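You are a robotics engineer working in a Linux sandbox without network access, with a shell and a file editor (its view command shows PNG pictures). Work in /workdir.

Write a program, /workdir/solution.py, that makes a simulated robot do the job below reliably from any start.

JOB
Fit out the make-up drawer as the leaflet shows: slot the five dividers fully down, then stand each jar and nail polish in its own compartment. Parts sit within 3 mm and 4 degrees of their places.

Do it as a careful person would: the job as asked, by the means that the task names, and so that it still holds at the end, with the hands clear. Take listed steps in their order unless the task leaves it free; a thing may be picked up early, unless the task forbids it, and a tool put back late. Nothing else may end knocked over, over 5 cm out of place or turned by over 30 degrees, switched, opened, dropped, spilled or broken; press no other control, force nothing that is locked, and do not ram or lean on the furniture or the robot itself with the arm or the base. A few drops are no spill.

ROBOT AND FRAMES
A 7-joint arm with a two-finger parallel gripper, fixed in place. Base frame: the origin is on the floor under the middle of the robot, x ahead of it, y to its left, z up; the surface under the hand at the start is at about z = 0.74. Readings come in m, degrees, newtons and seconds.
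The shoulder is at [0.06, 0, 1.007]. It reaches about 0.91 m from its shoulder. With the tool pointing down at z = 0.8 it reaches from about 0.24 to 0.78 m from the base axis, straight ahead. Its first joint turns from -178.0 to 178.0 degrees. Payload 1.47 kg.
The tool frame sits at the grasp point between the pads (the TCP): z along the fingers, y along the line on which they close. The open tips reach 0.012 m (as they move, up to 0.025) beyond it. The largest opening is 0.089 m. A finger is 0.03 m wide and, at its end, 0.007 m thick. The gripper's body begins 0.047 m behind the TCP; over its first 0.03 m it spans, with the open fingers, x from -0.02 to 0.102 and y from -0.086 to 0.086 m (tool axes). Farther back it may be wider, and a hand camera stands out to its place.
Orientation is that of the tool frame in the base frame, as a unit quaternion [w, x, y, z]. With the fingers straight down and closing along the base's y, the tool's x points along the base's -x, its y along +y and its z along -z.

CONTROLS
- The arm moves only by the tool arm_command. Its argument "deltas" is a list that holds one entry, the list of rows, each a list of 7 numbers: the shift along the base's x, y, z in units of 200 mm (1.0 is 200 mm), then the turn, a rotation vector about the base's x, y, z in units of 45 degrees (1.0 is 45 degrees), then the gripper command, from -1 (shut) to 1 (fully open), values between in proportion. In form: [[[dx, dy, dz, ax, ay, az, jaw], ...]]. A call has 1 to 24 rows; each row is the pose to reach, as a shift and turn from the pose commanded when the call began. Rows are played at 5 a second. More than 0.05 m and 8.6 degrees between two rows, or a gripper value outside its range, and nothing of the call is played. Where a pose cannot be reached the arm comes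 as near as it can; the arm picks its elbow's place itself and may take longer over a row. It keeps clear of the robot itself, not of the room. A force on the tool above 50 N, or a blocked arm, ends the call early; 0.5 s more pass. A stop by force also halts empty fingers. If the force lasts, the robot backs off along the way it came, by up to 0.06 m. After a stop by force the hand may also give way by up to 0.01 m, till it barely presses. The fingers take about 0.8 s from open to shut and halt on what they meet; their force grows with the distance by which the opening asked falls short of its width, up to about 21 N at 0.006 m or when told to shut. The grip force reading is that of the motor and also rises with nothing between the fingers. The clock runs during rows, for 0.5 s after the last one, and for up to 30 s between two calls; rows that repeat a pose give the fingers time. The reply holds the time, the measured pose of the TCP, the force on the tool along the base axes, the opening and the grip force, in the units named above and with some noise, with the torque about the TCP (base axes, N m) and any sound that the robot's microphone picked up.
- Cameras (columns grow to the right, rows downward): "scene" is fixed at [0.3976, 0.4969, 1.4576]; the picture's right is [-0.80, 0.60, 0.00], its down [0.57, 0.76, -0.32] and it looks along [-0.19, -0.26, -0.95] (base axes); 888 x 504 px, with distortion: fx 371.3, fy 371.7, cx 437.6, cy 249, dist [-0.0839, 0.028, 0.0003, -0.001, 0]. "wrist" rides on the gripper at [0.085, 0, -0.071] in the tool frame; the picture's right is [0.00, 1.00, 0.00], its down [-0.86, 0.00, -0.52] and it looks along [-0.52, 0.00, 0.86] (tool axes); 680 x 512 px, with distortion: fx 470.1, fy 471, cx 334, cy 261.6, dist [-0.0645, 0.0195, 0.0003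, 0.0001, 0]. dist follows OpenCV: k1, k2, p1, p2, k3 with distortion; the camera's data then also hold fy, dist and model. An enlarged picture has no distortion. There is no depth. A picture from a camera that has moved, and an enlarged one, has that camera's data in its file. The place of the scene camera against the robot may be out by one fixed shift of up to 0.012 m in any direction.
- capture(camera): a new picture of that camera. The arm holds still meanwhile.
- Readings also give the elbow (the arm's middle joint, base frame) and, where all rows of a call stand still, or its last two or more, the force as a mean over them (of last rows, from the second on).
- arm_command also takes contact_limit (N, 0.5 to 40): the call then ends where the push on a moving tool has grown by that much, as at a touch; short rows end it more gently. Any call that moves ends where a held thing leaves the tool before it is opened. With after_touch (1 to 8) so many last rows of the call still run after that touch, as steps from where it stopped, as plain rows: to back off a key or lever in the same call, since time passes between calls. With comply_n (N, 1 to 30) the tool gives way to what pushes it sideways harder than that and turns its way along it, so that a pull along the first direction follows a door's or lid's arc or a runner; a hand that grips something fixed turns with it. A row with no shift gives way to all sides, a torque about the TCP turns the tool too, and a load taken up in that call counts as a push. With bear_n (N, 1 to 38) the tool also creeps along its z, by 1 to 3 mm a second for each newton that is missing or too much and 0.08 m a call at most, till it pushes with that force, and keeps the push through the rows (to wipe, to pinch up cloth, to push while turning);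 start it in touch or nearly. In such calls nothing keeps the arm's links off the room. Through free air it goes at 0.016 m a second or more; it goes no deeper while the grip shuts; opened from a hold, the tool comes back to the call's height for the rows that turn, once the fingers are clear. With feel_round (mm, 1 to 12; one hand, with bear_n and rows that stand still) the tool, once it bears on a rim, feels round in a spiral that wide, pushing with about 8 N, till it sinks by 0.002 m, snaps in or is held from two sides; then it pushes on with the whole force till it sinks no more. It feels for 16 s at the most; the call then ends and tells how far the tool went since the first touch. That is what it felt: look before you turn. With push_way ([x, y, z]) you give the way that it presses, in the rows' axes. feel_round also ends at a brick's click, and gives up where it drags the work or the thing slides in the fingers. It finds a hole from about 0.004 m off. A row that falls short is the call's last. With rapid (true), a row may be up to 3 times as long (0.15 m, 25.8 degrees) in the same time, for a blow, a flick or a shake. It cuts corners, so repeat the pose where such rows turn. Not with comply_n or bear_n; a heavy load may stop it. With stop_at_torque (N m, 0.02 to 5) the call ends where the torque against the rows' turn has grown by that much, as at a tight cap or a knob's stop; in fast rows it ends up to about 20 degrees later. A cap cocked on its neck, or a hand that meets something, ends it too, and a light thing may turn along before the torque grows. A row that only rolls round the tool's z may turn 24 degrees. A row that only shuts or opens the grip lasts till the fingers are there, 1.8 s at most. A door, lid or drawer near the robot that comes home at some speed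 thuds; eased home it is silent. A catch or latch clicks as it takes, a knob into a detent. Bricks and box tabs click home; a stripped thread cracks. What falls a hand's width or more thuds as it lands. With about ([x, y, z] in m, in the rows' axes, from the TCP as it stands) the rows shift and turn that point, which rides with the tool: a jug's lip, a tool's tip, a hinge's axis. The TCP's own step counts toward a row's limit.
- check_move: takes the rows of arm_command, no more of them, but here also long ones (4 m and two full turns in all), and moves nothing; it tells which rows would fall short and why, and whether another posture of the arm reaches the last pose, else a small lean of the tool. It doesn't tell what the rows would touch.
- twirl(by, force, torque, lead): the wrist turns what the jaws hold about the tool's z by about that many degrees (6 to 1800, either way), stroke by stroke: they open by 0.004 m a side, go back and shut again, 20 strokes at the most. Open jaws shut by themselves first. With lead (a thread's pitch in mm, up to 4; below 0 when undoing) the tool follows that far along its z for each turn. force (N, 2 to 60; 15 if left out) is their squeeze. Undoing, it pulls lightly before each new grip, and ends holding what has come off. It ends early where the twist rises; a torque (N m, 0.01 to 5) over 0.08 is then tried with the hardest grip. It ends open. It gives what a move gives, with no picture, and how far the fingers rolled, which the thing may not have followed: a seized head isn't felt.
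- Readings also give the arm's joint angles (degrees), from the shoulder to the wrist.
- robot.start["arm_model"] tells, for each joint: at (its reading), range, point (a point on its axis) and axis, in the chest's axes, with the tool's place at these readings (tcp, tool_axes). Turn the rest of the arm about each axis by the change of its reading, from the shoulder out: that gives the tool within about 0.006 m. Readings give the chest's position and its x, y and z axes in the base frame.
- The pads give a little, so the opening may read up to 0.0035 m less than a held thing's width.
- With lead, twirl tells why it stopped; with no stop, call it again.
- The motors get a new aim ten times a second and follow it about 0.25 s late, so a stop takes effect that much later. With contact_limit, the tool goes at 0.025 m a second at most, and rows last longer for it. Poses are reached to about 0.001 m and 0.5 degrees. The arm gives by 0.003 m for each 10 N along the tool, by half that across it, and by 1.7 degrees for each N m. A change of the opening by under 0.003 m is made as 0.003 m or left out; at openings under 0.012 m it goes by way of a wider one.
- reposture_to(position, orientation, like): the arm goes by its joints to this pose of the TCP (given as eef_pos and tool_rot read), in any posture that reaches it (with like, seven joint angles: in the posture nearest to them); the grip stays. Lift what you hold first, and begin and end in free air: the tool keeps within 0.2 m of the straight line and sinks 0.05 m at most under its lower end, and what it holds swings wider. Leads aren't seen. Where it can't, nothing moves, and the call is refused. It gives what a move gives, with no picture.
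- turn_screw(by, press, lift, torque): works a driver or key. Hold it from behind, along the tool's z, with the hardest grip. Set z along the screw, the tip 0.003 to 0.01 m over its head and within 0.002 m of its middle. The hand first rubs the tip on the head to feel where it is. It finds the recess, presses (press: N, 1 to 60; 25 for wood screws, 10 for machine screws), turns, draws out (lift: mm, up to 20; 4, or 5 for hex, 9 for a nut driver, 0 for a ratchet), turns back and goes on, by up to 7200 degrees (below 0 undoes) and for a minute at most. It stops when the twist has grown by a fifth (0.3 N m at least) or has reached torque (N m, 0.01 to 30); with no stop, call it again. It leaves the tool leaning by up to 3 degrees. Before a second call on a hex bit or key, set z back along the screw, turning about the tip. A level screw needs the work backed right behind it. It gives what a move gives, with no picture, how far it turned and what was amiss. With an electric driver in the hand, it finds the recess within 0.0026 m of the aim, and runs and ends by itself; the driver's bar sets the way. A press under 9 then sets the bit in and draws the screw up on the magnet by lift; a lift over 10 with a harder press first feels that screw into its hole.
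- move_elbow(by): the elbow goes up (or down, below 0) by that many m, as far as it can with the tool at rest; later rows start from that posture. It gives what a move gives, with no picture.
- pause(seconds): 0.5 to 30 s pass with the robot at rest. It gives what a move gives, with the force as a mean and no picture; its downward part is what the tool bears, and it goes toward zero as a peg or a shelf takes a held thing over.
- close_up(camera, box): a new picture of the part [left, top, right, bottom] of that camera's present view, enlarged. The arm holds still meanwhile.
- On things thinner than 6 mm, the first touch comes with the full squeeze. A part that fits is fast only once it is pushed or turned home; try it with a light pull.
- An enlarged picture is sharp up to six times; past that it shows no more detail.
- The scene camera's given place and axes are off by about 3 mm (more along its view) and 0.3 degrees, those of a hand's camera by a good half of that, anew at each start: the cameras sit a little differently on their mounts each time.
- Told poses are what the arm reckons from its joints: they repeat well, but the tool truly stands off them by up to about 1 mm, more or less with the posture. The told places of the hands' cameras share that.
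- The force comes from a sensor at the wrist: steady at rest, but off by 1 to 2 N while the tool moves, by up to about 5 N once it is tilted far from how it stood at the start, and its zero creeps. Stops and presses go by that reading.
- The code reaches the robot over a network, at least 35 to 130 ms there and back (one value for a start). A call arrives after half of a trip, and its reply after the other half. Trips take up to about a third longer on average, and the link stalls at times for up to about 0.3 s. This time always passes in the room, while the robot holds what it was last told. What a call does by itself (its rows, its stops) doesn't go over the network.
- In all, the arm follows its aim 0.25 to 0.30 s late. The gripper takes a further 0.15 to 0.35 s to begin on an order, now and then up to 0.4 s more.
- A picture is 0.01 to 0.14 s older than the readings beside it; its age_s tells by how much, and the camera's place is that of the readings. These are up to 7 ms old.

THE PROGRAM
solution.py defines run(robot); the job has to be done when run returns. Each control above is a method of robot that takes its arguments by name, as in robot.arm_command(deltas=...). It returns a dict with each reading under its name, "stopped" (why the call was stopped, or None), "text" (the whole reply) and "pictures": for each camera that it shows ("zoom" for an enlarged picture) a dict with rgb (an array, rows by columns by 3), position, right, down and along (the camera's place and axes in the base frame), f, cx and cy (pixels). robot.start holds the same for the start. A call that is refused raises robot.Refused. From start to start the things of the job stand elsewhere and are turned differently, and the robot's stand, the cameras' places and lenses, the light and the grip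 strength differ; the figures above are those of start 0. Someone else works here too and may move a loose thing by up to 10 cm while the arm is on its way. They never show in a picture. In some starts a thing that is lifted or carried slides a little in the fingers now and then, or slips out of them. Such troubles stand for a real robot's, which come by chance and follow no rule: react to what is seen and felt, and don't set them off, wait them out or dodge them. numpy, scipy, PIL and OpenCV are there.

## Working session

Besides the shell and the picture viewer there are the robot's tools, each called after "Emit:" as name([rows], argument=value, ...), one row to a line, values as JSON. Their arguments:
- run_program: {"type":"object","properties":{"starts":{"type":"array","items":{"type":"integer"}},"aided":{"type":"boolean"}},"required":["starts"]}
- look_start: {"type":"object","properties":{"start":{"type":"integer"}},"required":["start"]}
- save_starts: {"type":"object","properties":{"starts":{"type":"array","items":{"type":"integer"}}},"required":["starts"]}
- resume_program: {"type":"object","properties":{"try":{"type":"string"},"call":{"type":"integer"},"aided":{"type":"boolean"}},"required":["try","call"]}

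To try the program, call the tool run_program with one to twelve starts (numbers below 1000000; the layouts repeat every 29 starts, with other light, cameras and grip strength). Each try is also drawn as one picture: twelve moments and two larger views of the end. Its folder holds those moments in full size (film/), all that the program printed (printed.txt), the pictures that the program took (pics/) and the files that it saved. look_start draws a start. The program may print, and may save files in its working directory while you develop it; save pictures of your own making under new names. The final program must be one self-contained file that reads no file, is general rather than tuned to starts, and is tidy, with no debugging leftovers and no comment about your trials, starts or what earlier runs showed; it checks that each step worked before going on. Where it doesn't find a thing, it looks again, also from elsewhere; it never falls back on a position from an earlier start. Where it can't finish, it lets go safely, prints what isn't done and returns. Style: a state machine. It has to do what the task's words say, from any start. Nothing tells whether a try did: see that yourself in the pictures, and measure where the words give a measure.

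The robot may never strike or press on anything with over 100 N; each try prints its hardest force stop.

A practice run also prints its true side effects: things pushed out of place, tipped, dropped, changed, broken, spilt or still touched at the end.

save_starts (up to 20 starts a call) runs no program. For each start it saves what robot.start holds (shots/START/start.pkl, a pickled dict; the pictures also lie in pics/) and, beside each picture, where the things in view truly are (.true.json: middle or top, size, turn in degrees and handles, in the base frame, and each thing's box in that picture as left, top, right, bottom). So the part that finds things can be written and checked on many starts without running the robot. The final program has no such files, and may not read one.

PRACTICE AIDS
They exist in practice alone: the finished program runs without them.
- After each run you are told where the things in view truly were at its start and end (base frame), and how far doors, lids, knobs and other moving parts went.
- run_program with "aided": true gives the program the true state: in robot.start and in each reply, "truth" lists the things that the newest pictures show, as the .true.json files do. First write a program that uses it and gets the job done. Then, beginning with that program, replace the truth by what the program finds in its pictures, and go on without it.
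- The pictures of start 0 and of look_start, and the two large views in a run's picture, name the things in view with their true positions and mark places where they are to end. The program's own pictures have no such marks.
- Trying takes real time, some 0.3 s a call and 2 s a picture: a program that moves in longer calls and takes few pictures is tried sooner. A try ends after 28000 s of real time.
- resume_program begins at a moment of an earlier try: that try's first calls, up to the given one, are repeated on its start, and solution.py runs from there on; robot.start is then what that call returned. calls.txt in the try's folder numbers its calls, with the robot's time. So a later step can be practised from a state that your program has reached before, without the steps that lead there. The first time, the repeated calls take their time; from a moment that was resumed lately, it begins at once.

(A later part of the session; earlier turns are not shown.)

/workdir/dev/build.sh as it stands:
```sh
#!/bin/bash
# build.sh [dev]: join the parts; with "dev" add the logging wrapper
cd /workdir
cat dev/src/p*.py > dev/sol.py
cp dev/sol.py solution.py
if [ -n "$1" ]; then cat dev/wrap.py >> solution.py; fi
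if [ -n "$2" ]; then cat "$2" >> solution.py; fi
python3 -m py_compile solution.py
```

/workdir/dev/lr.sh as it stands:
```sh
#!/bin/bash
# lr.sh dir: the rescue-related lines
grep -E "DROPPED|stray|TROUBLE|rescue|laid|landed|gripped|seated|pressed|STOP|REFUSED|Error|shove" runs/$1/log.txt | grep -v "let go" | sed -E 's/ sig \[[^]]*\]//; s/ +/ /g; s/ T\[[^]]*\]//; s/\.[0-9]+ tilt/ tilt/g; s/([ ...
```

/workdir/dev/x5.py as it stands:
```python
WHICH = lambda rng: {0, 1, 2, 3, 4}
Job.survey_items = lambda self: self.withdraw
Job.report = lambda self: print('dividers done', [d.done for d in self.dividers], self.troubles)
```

Emit:
resume_program(try="035_start19", call=40, aided=true)

```text
start 19: the program ran to its end; ended at 363 s after 175 calls; force stops 0; side effects: none; picture: runs/038_start19/film.png
truly, at the start (base frame, m): make-up drawer middle [0.232, 0.504, 0.788], turned -45.0 degrees; long divider middle [-0.005, 0.727, 0.769], turned 45.0 degrees; long divider middle [0.019, 0.703, 0.769], turned 45.0 degrees; short divider middle [0.043, 0.679, 0.769], turned 45.0 degrees; short divider middle [0.068, 0.655, 0.769], turned 45.0 degrees; short divider middle [0.092, 0.631, 0.769], turned 45.0 degrees; pink jar middle [0.574, 0.362, 0.777], turned -138.0 degrees; blue jar middle [0.174, 0.327, 0.777], turned 156.0 degrees; yellow jar middle [0.316, 0.166, 0.777], turned -166.0 degrees; red nail polish middle [0.401, 0.369, 0.779], turned -49.0 degrees; purple nail polish middle [0.478, 0.461, 0.779], turned 35.0 degrees; teal nail polish middle [0.342, 0.305, 0.779], turned 172.0 degrees; folded teal t-shirt middle [0.596, 0.125, 0.771], turned -44.0 degrees; folded teal t-shirt middle [0.599, 0.134, 0.75], turned -46.0 degrees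; green work board middle [0.225, 0.497, 0.751], turned -45.0 degrees; chest leaflet middle [0.805, 0.437, 0.873], turned -45.0 degrees
truly, at the end (base frame, m): make-up drawer middle [0.232, 0.504, 0.788], turned -45.0 degrees; long divider middle [0.219, 0.49, 0.775], turned 135.0 degrees; long divider middle [0.264, 0.535, 0.775], turned 135.0 degrees; short divider middle [0.043, 0.679, 0.769], turned 45.0 degrees; short divider middle [0.068, 0.655, 0.769], turned 45.0 degrees; short divider middle [0.092, 0.63, 0.769], turned 45.0 degrees; pink jar middle [0.574, 0.362, 0.777], turned -138.0 degrees; blue jar middle [0.174, 0.327, 0.777], turned 156.0 degrees; yellow jar middle [0.316, 0.166, 0.777], turned -166.0 degrees; red nail polish middle [0.401, 0.369, 0.779], turned -49.0 degrees; purple nail polish middle [0.478, 0.461, 0.779], turned 35.0 degrees; teal nail polish middle [0.342, 0.305, 0.779], turned 172.0 degrees; green work board middle [0.225, 0.497, 0.751], turned -45.0 degrees; drawer leaflet middle [0.452, 0.74, 0.873], turned -53.0 degrees
dividers done [True, True, False, False, False] 0
```

```bash
cd /workdir; d=$(ls runs | tail -1); dev/lr.sh $d 40 1 230 | grep -v "== plan_res" | sed -E 's/sup 0/s/'
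```

```text
[7] stray Fit([209 507 789] yaw -64 tilt 95 s.64 n 197) [-0.2384 -0.9656 -0.1036]
[7] rescue 0.04 P([213 504 807] yaw 115 tilt 164) P([213 504 807] yaw 115 tilt 164) 0.052 P([192 584 823 ] yaw 12 tilt 90) P([192 584 841] yaw 12 tilt 180) [0. 0.0189 0. ]
[14] landed [0.3339 0.6847 0.1936] 0 R([213 505 807] F[0.4, -0.3, -0.2] w52 ff0.0 )
[15] gripped R([213 505 807] F[0.4, -0.1, 0.1] w40 ff27 )
[21] laid P([192 584 841] yaw 12 tilt 179) [-0.6122 0.0844 -0.1579] R([192 584 841] F[0.3, -0.3, 0.7] w40 ff28 stopped in row 3: the force on the tool changed by as much as was asked; the commanded pose now lies on the row's line,
[34] stray Fit([190 584 824] yaw -167 tilt 89 s.90 n 249) [ 0.0467 -0.9989 0.007 ]
[34] rescue 0.004 P([195 564 834] yaw 12 tilt 130) P([194 569 854] yaw 12 tilt 130) 0.02749 P([ 31 474 769 ] yaw 135 tilt 0.0) P([ 31 474 796] yaw 135 tilt 180) [0. 0. 0.0276]
[41] landed [-0.076 0.5875 -0.2149] 0 R([194 569 854] F[-0.3, -0.4, -0.6] w28 ff0.5 )
[42] gripped R([194 569 854] F[-0.4, -0.1, -0.6] w4.0 ff25 )
[47] laid P([ 32 474 802] yaw 134 tilt 180) [0.3251 0.2946 6.1282] R([ 32 474 802] F[0.6, 0.3, 0.4] w4.0 ff26 stopped in row 20: the force on the tool changed by as much as was asked; the commanded pose now lies on the row's line,
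[62] gripped R([ 30 475 793] F[0.3, 0.0, 0.0] w4.0 ff25 )
[104] seated 0.02824 0 [ 0. -0.3823 0. ]
[121] gripped R([ 18 701 793] F[0.1, 0.1, 0.4] w4.0 ff25 )
[172] seated -0.1718 2 [-1.3033 -0.1892 0. ]
```

```bash
cd /workdir; cat dev/xdrop.py dev/x5.py > /tmp/extra.py; echo "Job.MOST_TROUBLES = 16" >> /tmp/extra.py; dev/build.sh dev /tmp/extra.py
```

```text
(no output)
```

Emit:
run_program(starts=[3,13,16,27,9], aided=true)

```text
start 3: the program ran to its end; ended at 1031 s after 604 calls; force stops 0; side effects: none; picture: runs/039_start3/film.png
truly, at the start (base frame, m): make-up drawer middle [0.29, 0.431, 0.788], turned -45.0 degrees; long divider middle [0.053, 0.654, 0.769], turned 45.0 degrees; long divider middle [0.077, 0.63, 0.769], turned 45.0 degrees; short divider middle [0.101, 0.606, 0.769], turned 45.0 degrees; short divider middle [0.125, 0.582, 0.769], turned 45.0 degrees; short divider middle [0.149, 0.558, 0.769], turned 45.0 degrees; pink jar middle [0.512, 0.173, 0.777], turned -64.0 degrees; blue jar middle [0.421, 0.09, 0.777], turned 103.0 degrees; yellow jar middle [0.653, 0.281, 0.774], turned 113.0 degrees; red nail polish middle [0.467, 0.279, 0.779], turned 9.0 degrees; purple nail polish middle [0.548, 0.479, 0.757], turned -47.0 degrees; teal nail polish middle [0.339, 0.199, 0.779], turned -118.0 degrees; green work board middle [0.283, 0.424, 0.751], turned -45.0 degrees; drawer leaflet middle [0.534, 0.682, 0.873], turned -47.0 degrees
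truly, at the end (base frame, m): make-up drawer middle [0.328, 0.395, 0.788], turned -43.0 degrees; long divider middle [0.315, 0.382, 0.775], turned 137.0 degrees; long divider middle [0.358, 0.429, 0.775], turned 137.0 degrees; short divider middle [0.289, 0.45, 0.775], turned 47.0 degrees; short divider middle [0.337, 0.405, 0.775], turned 47.0 degrees; short divider middle [0.384, 0.36, 0.775], turned 47.0 degrees; pink jar middle [0.512, 0.173, 0.777], turned -64.0 degrees; blue jar middle [0.421, 0.09, 0.777], turned 103.0 degrees; yellow jar middle [0.653, 0.28, 0.774], turned 114.0 degrees; red nail polish middle [0.467, 0.279, 0.779], turned 9.0 degrees; purple nail polish middle [0.548, 0.479, 0.757], turned -47.0 degrees; teal nail polish middle [0.339, 0.2, 0.779], turned -118.0 degrees; green work board middle [0.283, 0.424, 0.751], turned -45.0 degrees; drawer leaflet middle [0.534, 0.682, 0.873], turned -47.0 degrees
Trouble in carry_divider (long divider): let go: the held thing left the tool
Trouble in set_fallen (long divider): let go: the held thing left the tool
Trouble in slot_divider (short divider): let go: the held thing left the tool
Trouble in slot_divider (short divider): let go: the held thing left the tool
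Trouble in slot_divider (short divider): let go: the held thing left the tool
Trouble in set_fallen (short divider): stopped in row 6: the held thing left the tool; the commanded pose is now the measured one
dividers done [np.True_, np.True_, np.True_, np.True_, np.True_] 6

start 13: the program ran to its end; ended at 966 s after 606 calls; force stops 0; side effects: none; picture: runs/039_start13/film.png
truly, at the start (base frame, m): make-up drawer middle [0.271, 0.46, 0.788], turned -47.0 degrees; long divider middle [0.041, 0.691, 0.769], turned 43.0 degrees; long divider middle [0.065, 0.666, 0.769], turned 43.0 degrees; short divider middle [0.088, 0.641, 0.769], turned 43.0 degrees; short divider middle [0.111, 0.616, 0.769], turned 43.0 degrees; short divider middle [0.134, 0.591, 0.769], turned 43.0 degrees; pink jar middle [0.565, 0.31, 0.777], turned 32.0 degrees; blue jar middle [0.381, 0.103, 0.777], turned 132.0 degrees; yellow jar middle [0.476, 0.192, 0.777], turned -62.0 degrees; red nail polish middle [0.449, 0.329, 0.779], turned 113.0 degrees; purple nail polish middle [0.528, 0.405, 0.779], turned 15.0 degrees; teal nail polish middle [0.4, 0.276, 0.779], turned -35.0 degrees; folded teal t-shirt middle [0.631, 0.09, 0.771], turned -44.0 degrees; folded teal t-shirt middle [0.634, 0.099, 0.75], turned -46.0 degrees
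truly, at the end (base frame, m): make-up drawer middle [0.269, 0.462, 0.788], turned -48.0 degrees; long divider middle [0.254, 0.449, 0.775], turned 132.0 degrees; long divider middle [0.302, 0.491, 0.775], turned 132.0 degrees; short divider middle [0.235, 0.518, 0.775], turned 42.0 degrees; short divider middle [0.278, 0.47, 0.775], turned 42.0 degrees; short divider middle [0.321, 0.422, 0.775], turned 42.0 degrees; pink jar middle [0.565, 0.31, 0.777], turned 32.0 degrees; blue jar middle [0.381, 0.103, 0.777], turned 132.0 degrees; yellow jar middle [0.477, 0.192, 0.777], turned -62.0 degrees; red nail polish middle [0.449, 0.329, 0.779], turned 113.0 degrees; purple nail polish middle [0.529, 0.405, 0.779], turned 15.0 degrees; teal nail polish middle [0.4, 0.276, 0.779], turned -35.0 degrees; green work board middle [0.263, 0.453, 0.751], turned -47.0 degrees; drawer leaflet middle [0.45, 0.735, 0.873], turned -38.0 degrees
Trouble in carry_divider (long divider): let go: the held thing left the tool
Trouble in set_fallen (long divider): stopped in row 7: the held thing left the tool; the commanded pose is now the measured one
Trouble in carry_divider (long divider): let go: the held thing left the tool
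Trouble in pick_divider (short divider): let go: the held thing left the tool
Trouble in slot_divider (short divider): let go: the held thing left the tool
Trouble in set_fallen (short divider): stopped in row 12: the held thing left the tool; the commanded pose is now the measured one
Trouble in pick_divider (short divider): let go: the held thing left the tool
dividers done [np.True_, np.True_, True, np.True_, np.True_] 7

start 16: the program ran to its end; ended at 1064 s after 591 calls; force stops 0; side effects: none; picture: runs/039_start16/film.png
truly, at the start (base frame, m): make-up drawer middle [0.352, 0.37, 0.788], turned -46.0 degrees; long divider middle [0.12, 0.598, 0.769], turned 44.0 degrees; long divider middle [0.144, 0.573, 0.769], turned 44.0 degrees; short divider middle [0.167, 0.549, 0.769], turned 44.0 degrees; short divider middle [0.191, 0.524, 0.769], turned 44.0 degrees; short divider middle [0.214, 0.5, 0.769], turned 44.0 degrees; pink jar middle [0.468, 0.043, 0.777], turned 167.0 degrees; blue jar middle [0.353, 0.119, 0.777], turned 158.0 degrees; yellow jar middle [0.279, 0.207, 0.777], turned -117.0 degrees; red nail polish middle [0.642, 0.289, 0.779], turned -70.0 degrees; purple nail polish middle [0.417, 0.173, 0.779], turned 136.0 degrees; teal nail polish middle [0.51, 0.192, 0.779], turned -51.0 degrees; green work board middle [0.345, 0.363, 0.751], turned -46.0 degrees; drawer leaflet middle [0.562, 0.588, 0.873], turned -44.0 degrees
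truly, at the end (base frame, m): make-up drawer middle [0.353, 0.37, 0.788], turned -46.0 degrees; long divider middle [0.338, 0.357, 0.775], turned 134.0 degrees; long divider middle [0.384, 0.401, 0.775], turned -46.0 degrees; short divider middle [0.317, 0.426, 0.775], turned 44.0 degrees; short divider middle [0.362, 0.379, 0.775], turned 44.0 degrees; short divider middle [0.406, 0.332, 0.775], turned 44.0 degrees; pink jar middle [0.468, 0.043, 0.777], turned 167.0 degrees; blue jar middle [0.353, 0.119, 0.777], turned 158.0 degrees; yellow jar middle [0.279, 0.207, 0.777], turned -117.0 degrees; red nail polish middle [0.642, 0.289, 0.779], turned -70.0 degrees; purple nail polish middle [0.417, 0.173, 0.779], turned 136.0 degrees; teal nail polish middle [0.51, 0.192, 0.779], turned -51.0 degrees; green work board middle [0.345, 0.363, 0.751], turned -46.0 degrees; drawer leaflet middle [0.562, 0.588, 0.873], turned -44.0 degrees
Trouble in carry_divider (long divider): let go: the held thing left the tool
Trouble in slot_divider (long divider): let go: the held thing left the tool
Trouble in slot_divider (short divider): let go: the held thing left the tool
Trouble in carry_divider (short divider): let go: the held thing left the tool
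Trouble in carry_divider (short divider): let go: the held thing left the tool
dividers done [np.True_, np.True_, np.True_, True, np.True_] 5

start 27: the program ran to its end; ended at 1338 s after 748 calls; force stops 0; side effects: none; picture: runs/039_start27/film.png
truly, at the start (base frame, m): make-up drawer middle [0.227, 0.491, 0.788], turned -45.0 degrees; long divider middle [-0.01, 0.714, 0.769], turned 45.0 degrees; long divider middle [0.014, 0.69, 0.769], turned 45.0 degrees; short divider middle [0.038, 0.666, 0.769], turned 45.0 degrees; short divider middle [0.062, 0.642, 0.769], turned 45.0 degrees; short divider middle [0.086, 0.618, 0.769], turned 45.0 degrees; pink jar middle [0.554, 0.368, 0.777], turned 146.0 degrees; blue jar middle [0.332, 0.133, 0.777], turned -21.0 degrees; yellow jar middle [0.152, 0.327, 0.777], turned 73.0 degrees; red nail polish middle [0.436, 0.522, 0.779], turned 144.0 degrees; purple nail polish middle [0.443, 0.439, 0.779], turned -133.0 degrees; teal nail polish middle [0.337, 0.234, 0.779], turned 26.0 degrees; green work board middle [0.22, 0.484, 0.751], turned -45.0 degrees; folded teal t-shirt middle [0.596, 0.125, 0.771], turned -44.0 degrees; folded teal t-shirt middle [0.599, 0.134, 0.75], turned -46.0 degrees
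truly, at the end (base frame, m): make-up drawer middle [0.227, 0.491, 0.788], turned -45.0 degrees; long divider middle [0.213, 0.477, 0.775], turned 135.0 degrees; long divider middle [0.259, 0.522, 0.775], turned 135.0 degrees; short divider middle [0.236, 0.5, 0.775], turned -135.0 degrees; short divider middle [0.282, 0.454, 0.775], turned 45.0 degrees; short divider middle [0.19, 0.546, 0.775], turned 45.0 degrees; pink jar middle [0.554, 0.368, 0.777], turned 146.0 degrees; blue jar middle [0.332, 0.133, 0.777], turned -21.0 degrees; yellow jar middle [0.152, 0.327, 0.777], turned 73.0 degrees; red nail polish middle [0.436, 0.521, 0.779], turned 144.0 degrees; purple nail polish middle [0.444, 0.439, 0.779], turned -133.0 degrees; teal nail polish middle [0.338, 0.234, 0.779], turned 26.0 degrees; green work board middle [0.22, 0.484, 0.751], turned -45.0 degrees; drawer leaflet middle [0.45, 0.755, 0.873], turned -48.0 degrees
Trouble in carry_divider (long divider): let go: the held thing left the tool
Trouble in pick_divider (long divider): let go: the held thing left the tool
Trouble in carry_divider (short divider): let go: the held thing left the tool
Trouble in slot_divider (short divider): let go: the held thing left the tool
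Trouble in lift_fallen (short divider): the part is not between the fingers
Trouble in push_fallen (short divider): the fingers met something
Trouble in lift_fallen (short divider): the part is not between the fingers
Trouble in lift_fallen (short divider): the part is not between the fingers
Trouble in press_divider (short divider): the divider is not fully down
Trouble in carry_divider (short divider): let go: the held thing left the tool
dividers done [np.True_, np.True_, np.True_, np.True_, np.True_] 10

start 9: the program ran to its end; ended at 876 s after 525 calls; force stops 0; side effects: none; picture: runs/039_start9/film.png
truly, at the start (base frame, m): make-up drawer middle [0.29, 0.502, 0.788], turned -45.0 degrees; long divider middle [0.053, 0.725, 0.769], turned 45.0 degrees; long divider middle [0.077, 0.701, 0.769], turned 45.0 degrees; short divider middle [0.101, 0.677, 0.769], turned 45.0 degrees; short divider middle [0.125, 0.653, 0.769], turned 45.0 degrees; short divider middle [0.149, 0.629, 0.769], turned 45.0 degrees; pink jar middle [0.675, 0.318, 0.764], turned -130.0 degrees; blue jar middle [0.376, 0.126, 0.774], turned 141.0 degrees; yellow jar middle [0.474, 0.199, 0.777], turned -37.0 degrees; red nail polish middle [0.421, 0.317, 0.779], turned 73.0 degrees; purple nail polish middle [0.561, 0.41, 0.779], turned 130.0 degrees; teal nail polish middle [0.461, 0.362, 0.779], turned 29.0 degrees; green work board middle [0.283, 0.495, 0.751], turned -45.0 degrees
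truly, at the end (base frame, m): make-up drawer middle [0.29, 0.502, 0.788], turned -45.0 degrees; long divider middle [0.276, 0.489, 0.775], turned 135.0 degrees; long divider middle [0.321, 0.534, 0.775], turned 135.0 degrees; short divider middle [0.253, 0.557, 0.775], turned 45.0 degrees; short divider middle [0.299, 0.511, 0.775], turned 45.0 degrees; short divider middle [0.344, 0.465, 0.775], turned 45.0 degrees; pink jar middle [0.675, 0.318, 0.764], turned -130.0 degrees; blue jar middle [0.376, 0.126, 0.774], turned 142.0 degrees; yellow jar middle [0.474, 0.199, 0.777], turned -37.0 degrees; red nail polish middle [0.421, 0.317, 0.779], turned 73.0 degrees; purple nail polish middle [0.561, 0.41, 0.779], turned 130.0 degrees; teal nail polish middle [0.461, 0.362, 0.779], turned 29.0 degrees; green work board middle [0.283, 0.495, 0.751], turned -45.0 degrees; drawer leaflet middle [0.49, 0.737, 0.873], turned -39.0 degrees
Trouble in carry_divider (long divider): let go: the held thing left the tool
Trouble in carry_divider (long divider): let go: the held thing left the tool
Trouble in carry_divider (short divider): let go: the held thing left the tool
Trouble in carry_divider (short divider): let go: the held thing left the tool
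Trouble in carry_divider (short divider): let go: the held thing left the tool
dividers done [np.True_, np.True_, np.True_, np.True_, np.True_] 5
```

```bash
cd /workdir; cat dev/final.sh; cat dev/ev3.py; ls dev/src; wc -l dev/src/*
```

```text
#!/bin/bash
# join the parts and strip the logging
cd /workdir
cat dev/src/p*.py > dev/sol.py
python3 - <<'P'
import re
s=open('dev/sol.py').read()
s=s.replace('def note(*what):\n    pass\n\n\n','')
s=re.sub(r'^ +note\(.*\)\n','',s,flags=re.M)
assert 'note(' not in s
open('solution.py','w').write(s)
P
python3 -m py_compile solution.py
import sys,numpy as np
# start yaw | drawer, 2 long, 3 short, pink blue yellow red purple teal (x y in mm)
P=np.array([(0,-32),(0,32),(-65,0),(0,0),(65,0),(-97.5,64),(-32.5,64),(97.5,64),(-97.5,-64),(32.5,0),(97.5,-64)])
ref=np.vstack([(0,-12.5),P])
for l in sys.stdin:
    v=np.array(l.split(),float); s,yaw,q=int(v[0]),np.radians(v[1]),v[2:].reshape(-1,2); worst=[]
    out=None
    for dy in (0,-.5,.5):
        a=yaw+np.radians(dy); R=np.array([[np.cos(a),-np.sin(a)],[np.sin(a),np.cos(a)]])
        e=q@R-ref; e-=e[:6].mean(0); n=np.linalg.norm(e[1:],axis=1); worst.append(n.max())
        if out is None: out=n
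    print(s,'dividers',out[:5].max().round(1),'items',out[5:].round(1),'worst with yaw rounding %.1f'%max(worst))
p1_base.py
p2_vision.py
p3_find.py
p4_arm.py
p5_plan.py
p6_slot.py
p7_job.py
   267 dev/src/p1_base.py
   390 dev/src/p2_vision.py
   251 dev/src/p3_find.py
   294 dev/src/p4_arm.py
   360 dev/src/p5_plan.py
    82 dev/src/p6_slot.py
   679 dev/src/p7_job.py
  2323 total
```

```bash
cd /workdir; bash dev/final.sh; wc -l solution.py; awk '{ if (length($0)>m) m=length($0) } END {print m}' solution.py; grep -n -i -E "truth|open\(|pickle|debug|stress|trial|start [0-9]|earlier|random" solution.py; diff dev/final_033.py solution.py; python3 -m pyflakes solution.py 2>&1 | head
```

```text
2290 solution.py
119
411:    aims = np.random.default_rng(0).uniform(low - margin, high + margin, (2000, 3))
787:        self.strays = np.random.default_rng(0).permutation(strays)[:max(len(strays) // 12, 40)]
817:    pairs = np.random.default_rng(0).choice(points, (200, 2))
1283:        self.whims, self.boldness = np.random.default_rng(failures), min(failures, 3)
1296:        whim = 0.0005 * self.boldness * self.whims.random()
1336:        shuffle = self.whims.random(len(grasps)) * (0 if final else 3 * self.boldness)
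1355:                rated.append((effort - min(room, 0.09) + 0.02 * self.boldness * self.whims.random(), spot))
1487:                    whim = 0.0015 * max(0, self.boldness - 1) * self.whims.random()
615c615
<     return result.x * spread, np.sqrt(np.diag(np.linalg.inv(result.jac.T @ result.jac))) * spread
---
>     return result.x * spread, np.linalg.norm(np.linalg.pinv(result.jac), axis=1) * spread
781c781,782
<         beside = abs(apply(invert(board.pose), view.eye + rays * depth[..., None])[..., 1]) > BOARD_HALF[1] + 0.02
---
>         y = apply(invert(board.pose), view.eye + rays * depth[..., None])[..., 1]
>         beside = (y < -BOARD_HALF[1] - 0.02) | (y > BOARD_HALF[1] + 0.08)
785c786
<         self.view, self.depth = view, cv2.erode(depth.astype(np.float32), np.ones((3, 3)))
---
>         self.view, self.board, self.depth = view, board, cv2.erode(depth.astype(np.float32), np.ones((3, 3)))
790c791
<         """How many pixels the strays lie outside a plate, and the plate's visible points from any wood."""
---
>         """How far the strays lie outside a plate, its visible points from any wood, and it under the ground."""
801c802,804
<         return np.concatenate([outside, view.sample(self.from_wood, pixels) * visible])
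---
>         on_board = (abs(apply(invert(self.board.pose), points)[:, :2]) < BOARD_HALF).all(1)
>         sunk = np.maximum(np.where(on_board, BOARD_Z, TABLE_Z) - points[:, 2], 0)
>         return np.concatenate([outside, view.sample(self.from_wood, pixels) * visible, sunk * view.f / 0.33])
1143c1146
<     def can_work_at(self, tool, start):
---
>     def can_work_at(self, tool, start, swing=Kinematics.EASY_SWING):
1145,1146c1148,1149
<         return (self.kinematics.reaches(tool, start, shifted(tool, UP * 0.07))
<                 and self.kinematics.reaches(self.raised(start, self.TRAVEL_Z, self.free_radius)))
---
>         return (self.kinematics.reaches(tool, start, shifted(tool, UP * 0.07), swing=swing)
>                 and self.kinematics.reaches(self.raised(start, self.TRAVEL_Z, self.free_radius), swing=swing))
1389a1393
> ROLLS = np.array((0, 6, -6, 20, -20)) * DEG
1394c1398,1400
<     """The open hand comes in to `entry` and shuts at `tool`. On the way between, it tips the divider up."""
---
>     """The open hand comes in to `entry` and shuts at `tool`.
> 
>     On the way between, it may tip the divider up, or land up to `give` early on what lies beneath."""
1397a1404
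>     give: float = 0.0
1425c1432
<     for (x, lean, spin, dislike), roll in product(grasp_places(kind), (0, 20 * DEG, -20 * DEG)):
---
>     for (x, lean, spin, dislike), roll in product(grasp_places(kind), ROLLS):
1435c1442,1443
<         yield from (Meeting(pose @ grasp.tool, pose @ grasp.tool, grasp.width + play) for play in (0.012, 0.006))
---
>         for give, play in product((0.0, 0.0025), (0.012, 0.006)):
>             yield Meeting(backed(pose @ grasp.tool, 4 * give), pose @ grasp.tool, grasp.width + play, give)
1458c1466
<     DEEP, SHALLOW, STROKE = 0.017, 0.010, 0.04
---
>     DEEP, STROKE = 0.017, 0.04
1463,1464c1471,1474
<         stages = [(backed(meeting.entry, distance), meeting.opening) for distance in (0, 0.015, 0.03, 0.05)]
<         for tool, opening in stages + [(meeting.tool, meeting.opening), (meeting.tool, grasp.width)]:
---
>         for opening in (meeting.opening, grasp.width):
>             if room >= 0:
>                 room = min(room, clearance(backed(meeting.tool, meeting.give), opening, self.things))
>         for distance in (0, 0.015, 0.03, 0.05):
1466c1476
<                 room = min(room, self.room(tool, opening))
---
>                 room = min(room, self.room(backed(meeting.entry, distance), meeting.opening))
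1469c1479
<     def options(self, poses, grasps, need):
---
>     def options(self, poses, grasps, need, swing=Kinematics.EASY_SWING):
1476c1486,1489
<                     rated.append((grasp.dislike + 0.2 * self.strain(meeting.tool) - room / 2, pose, grasp, meeting))
---
>                     off_middle = abs((invert(self.board.pose) @ pose)[1, 3])
>                     whim = 0.0015 * max(0, self.boldness - 1) * self.whims.random()
>                     dislike = grasp.dislike + meeting.give + 0.03 * off_middle + 0.2 * self.strain(meeting.tool)
>                     rated.append((dislike + whim - room / 2, pose, grasp, meeting))
1479c1492
<             if self.arm.can_work_at(meeting.tool, stand_off(meeting.entry)):
---
>             if self.arm.can_work_at(meeting.tool, stand_off(meeting.entry), swing):
1484c1497,1498
<         for _, grasp, taking in self.options([pose], grasps, need):
---
>         swing = Kinematics.EASY_SWING if need >= 0.002 else Kinematics.SWING
>         for _, grasp, taking in self.options([pose], grasps, need, swing):
1490c1504
<         """Free places between the rack's blocks where a divider can stand."""
---
>         """Free places where a divider can stand: between the rack's blocks, and along the board's front."""
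1492,1493d1505
<         poses = [self.board.pose @ shifted(rack_pose(x), (-0.017, y, 0))
<                  for (_, x), y in product(RACK[::-1], (0, -0.03))]
1495c1507,1513
<         return [pose for pose in poses if min(thing.distance(apply(pose, face)) for thing in others) > 0.03][:2]
---
> 
>         def free(poses):
>             return [pose for pose in self.board.pose @ poses
>                     if min(thing.distance(apply(pose, face)) for thing in others) > 0.03]
>         in_rack = [shifted(rack_pose(x), (-0.017, y, 0)) for (_, x), y in product(RACK[::-1], (0, -0.03))]
>         in_front = [make_pose((x, -0.152, DIVIDER_HEIGHT / 2)) for x in (-0.12, -0.16)]
>         return free(in_rack)[:2] + free(in_front)[:1]
1503,1505c1521,1523
<         for need, bite, inset in ((0.002, self.DEEP, 0.005), (0.001, self.SHALLOW, 0.003),
<                                   (0.0003, self.SHALLOW, 0.001)):
<             ways = [(pose, face_grasps(kind, bite), stands), (pose, edge_grasps(kind, inset), rests),
---
>         drops = [shifted(rest, UP * 0.004) for rest in rests]  # a finger may land on the wall first
>         for need, bite, inset in ((0.002, self.DEEP, 0.005), (0.001, 0.010, 0.003), (0.0003, 0.007, 0.001)):
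>             ways = [(pose, face_grasps(kind, bite), stands), (pose, edge_grasps(kind, inset), drops),
2009,2010c2027,2028
<                 waits = other.kind == part.kind and not (other is part or other.done or other.astray)
<                 if waits and self.divider_grasp(other):
---
>                 waits = other.kind == part.kind and not (other is part or other.done)
>                 if waits and (other.failures < part.failures if other.astray else self.divider_grasp(other)):
2040c2058,2060
<         arm.feel(taking.tool, 8, 0.004)
---
>         arm.feel(taking.tool, 8, 0.0015 if taking.give else 0.004)
>         if taking.give and gap(arm.pose, taking.tool)[0] > taking.give + 0.0015:
>             raise Trouble('the fingers met something')
python3.13: No module named pyflakes
```

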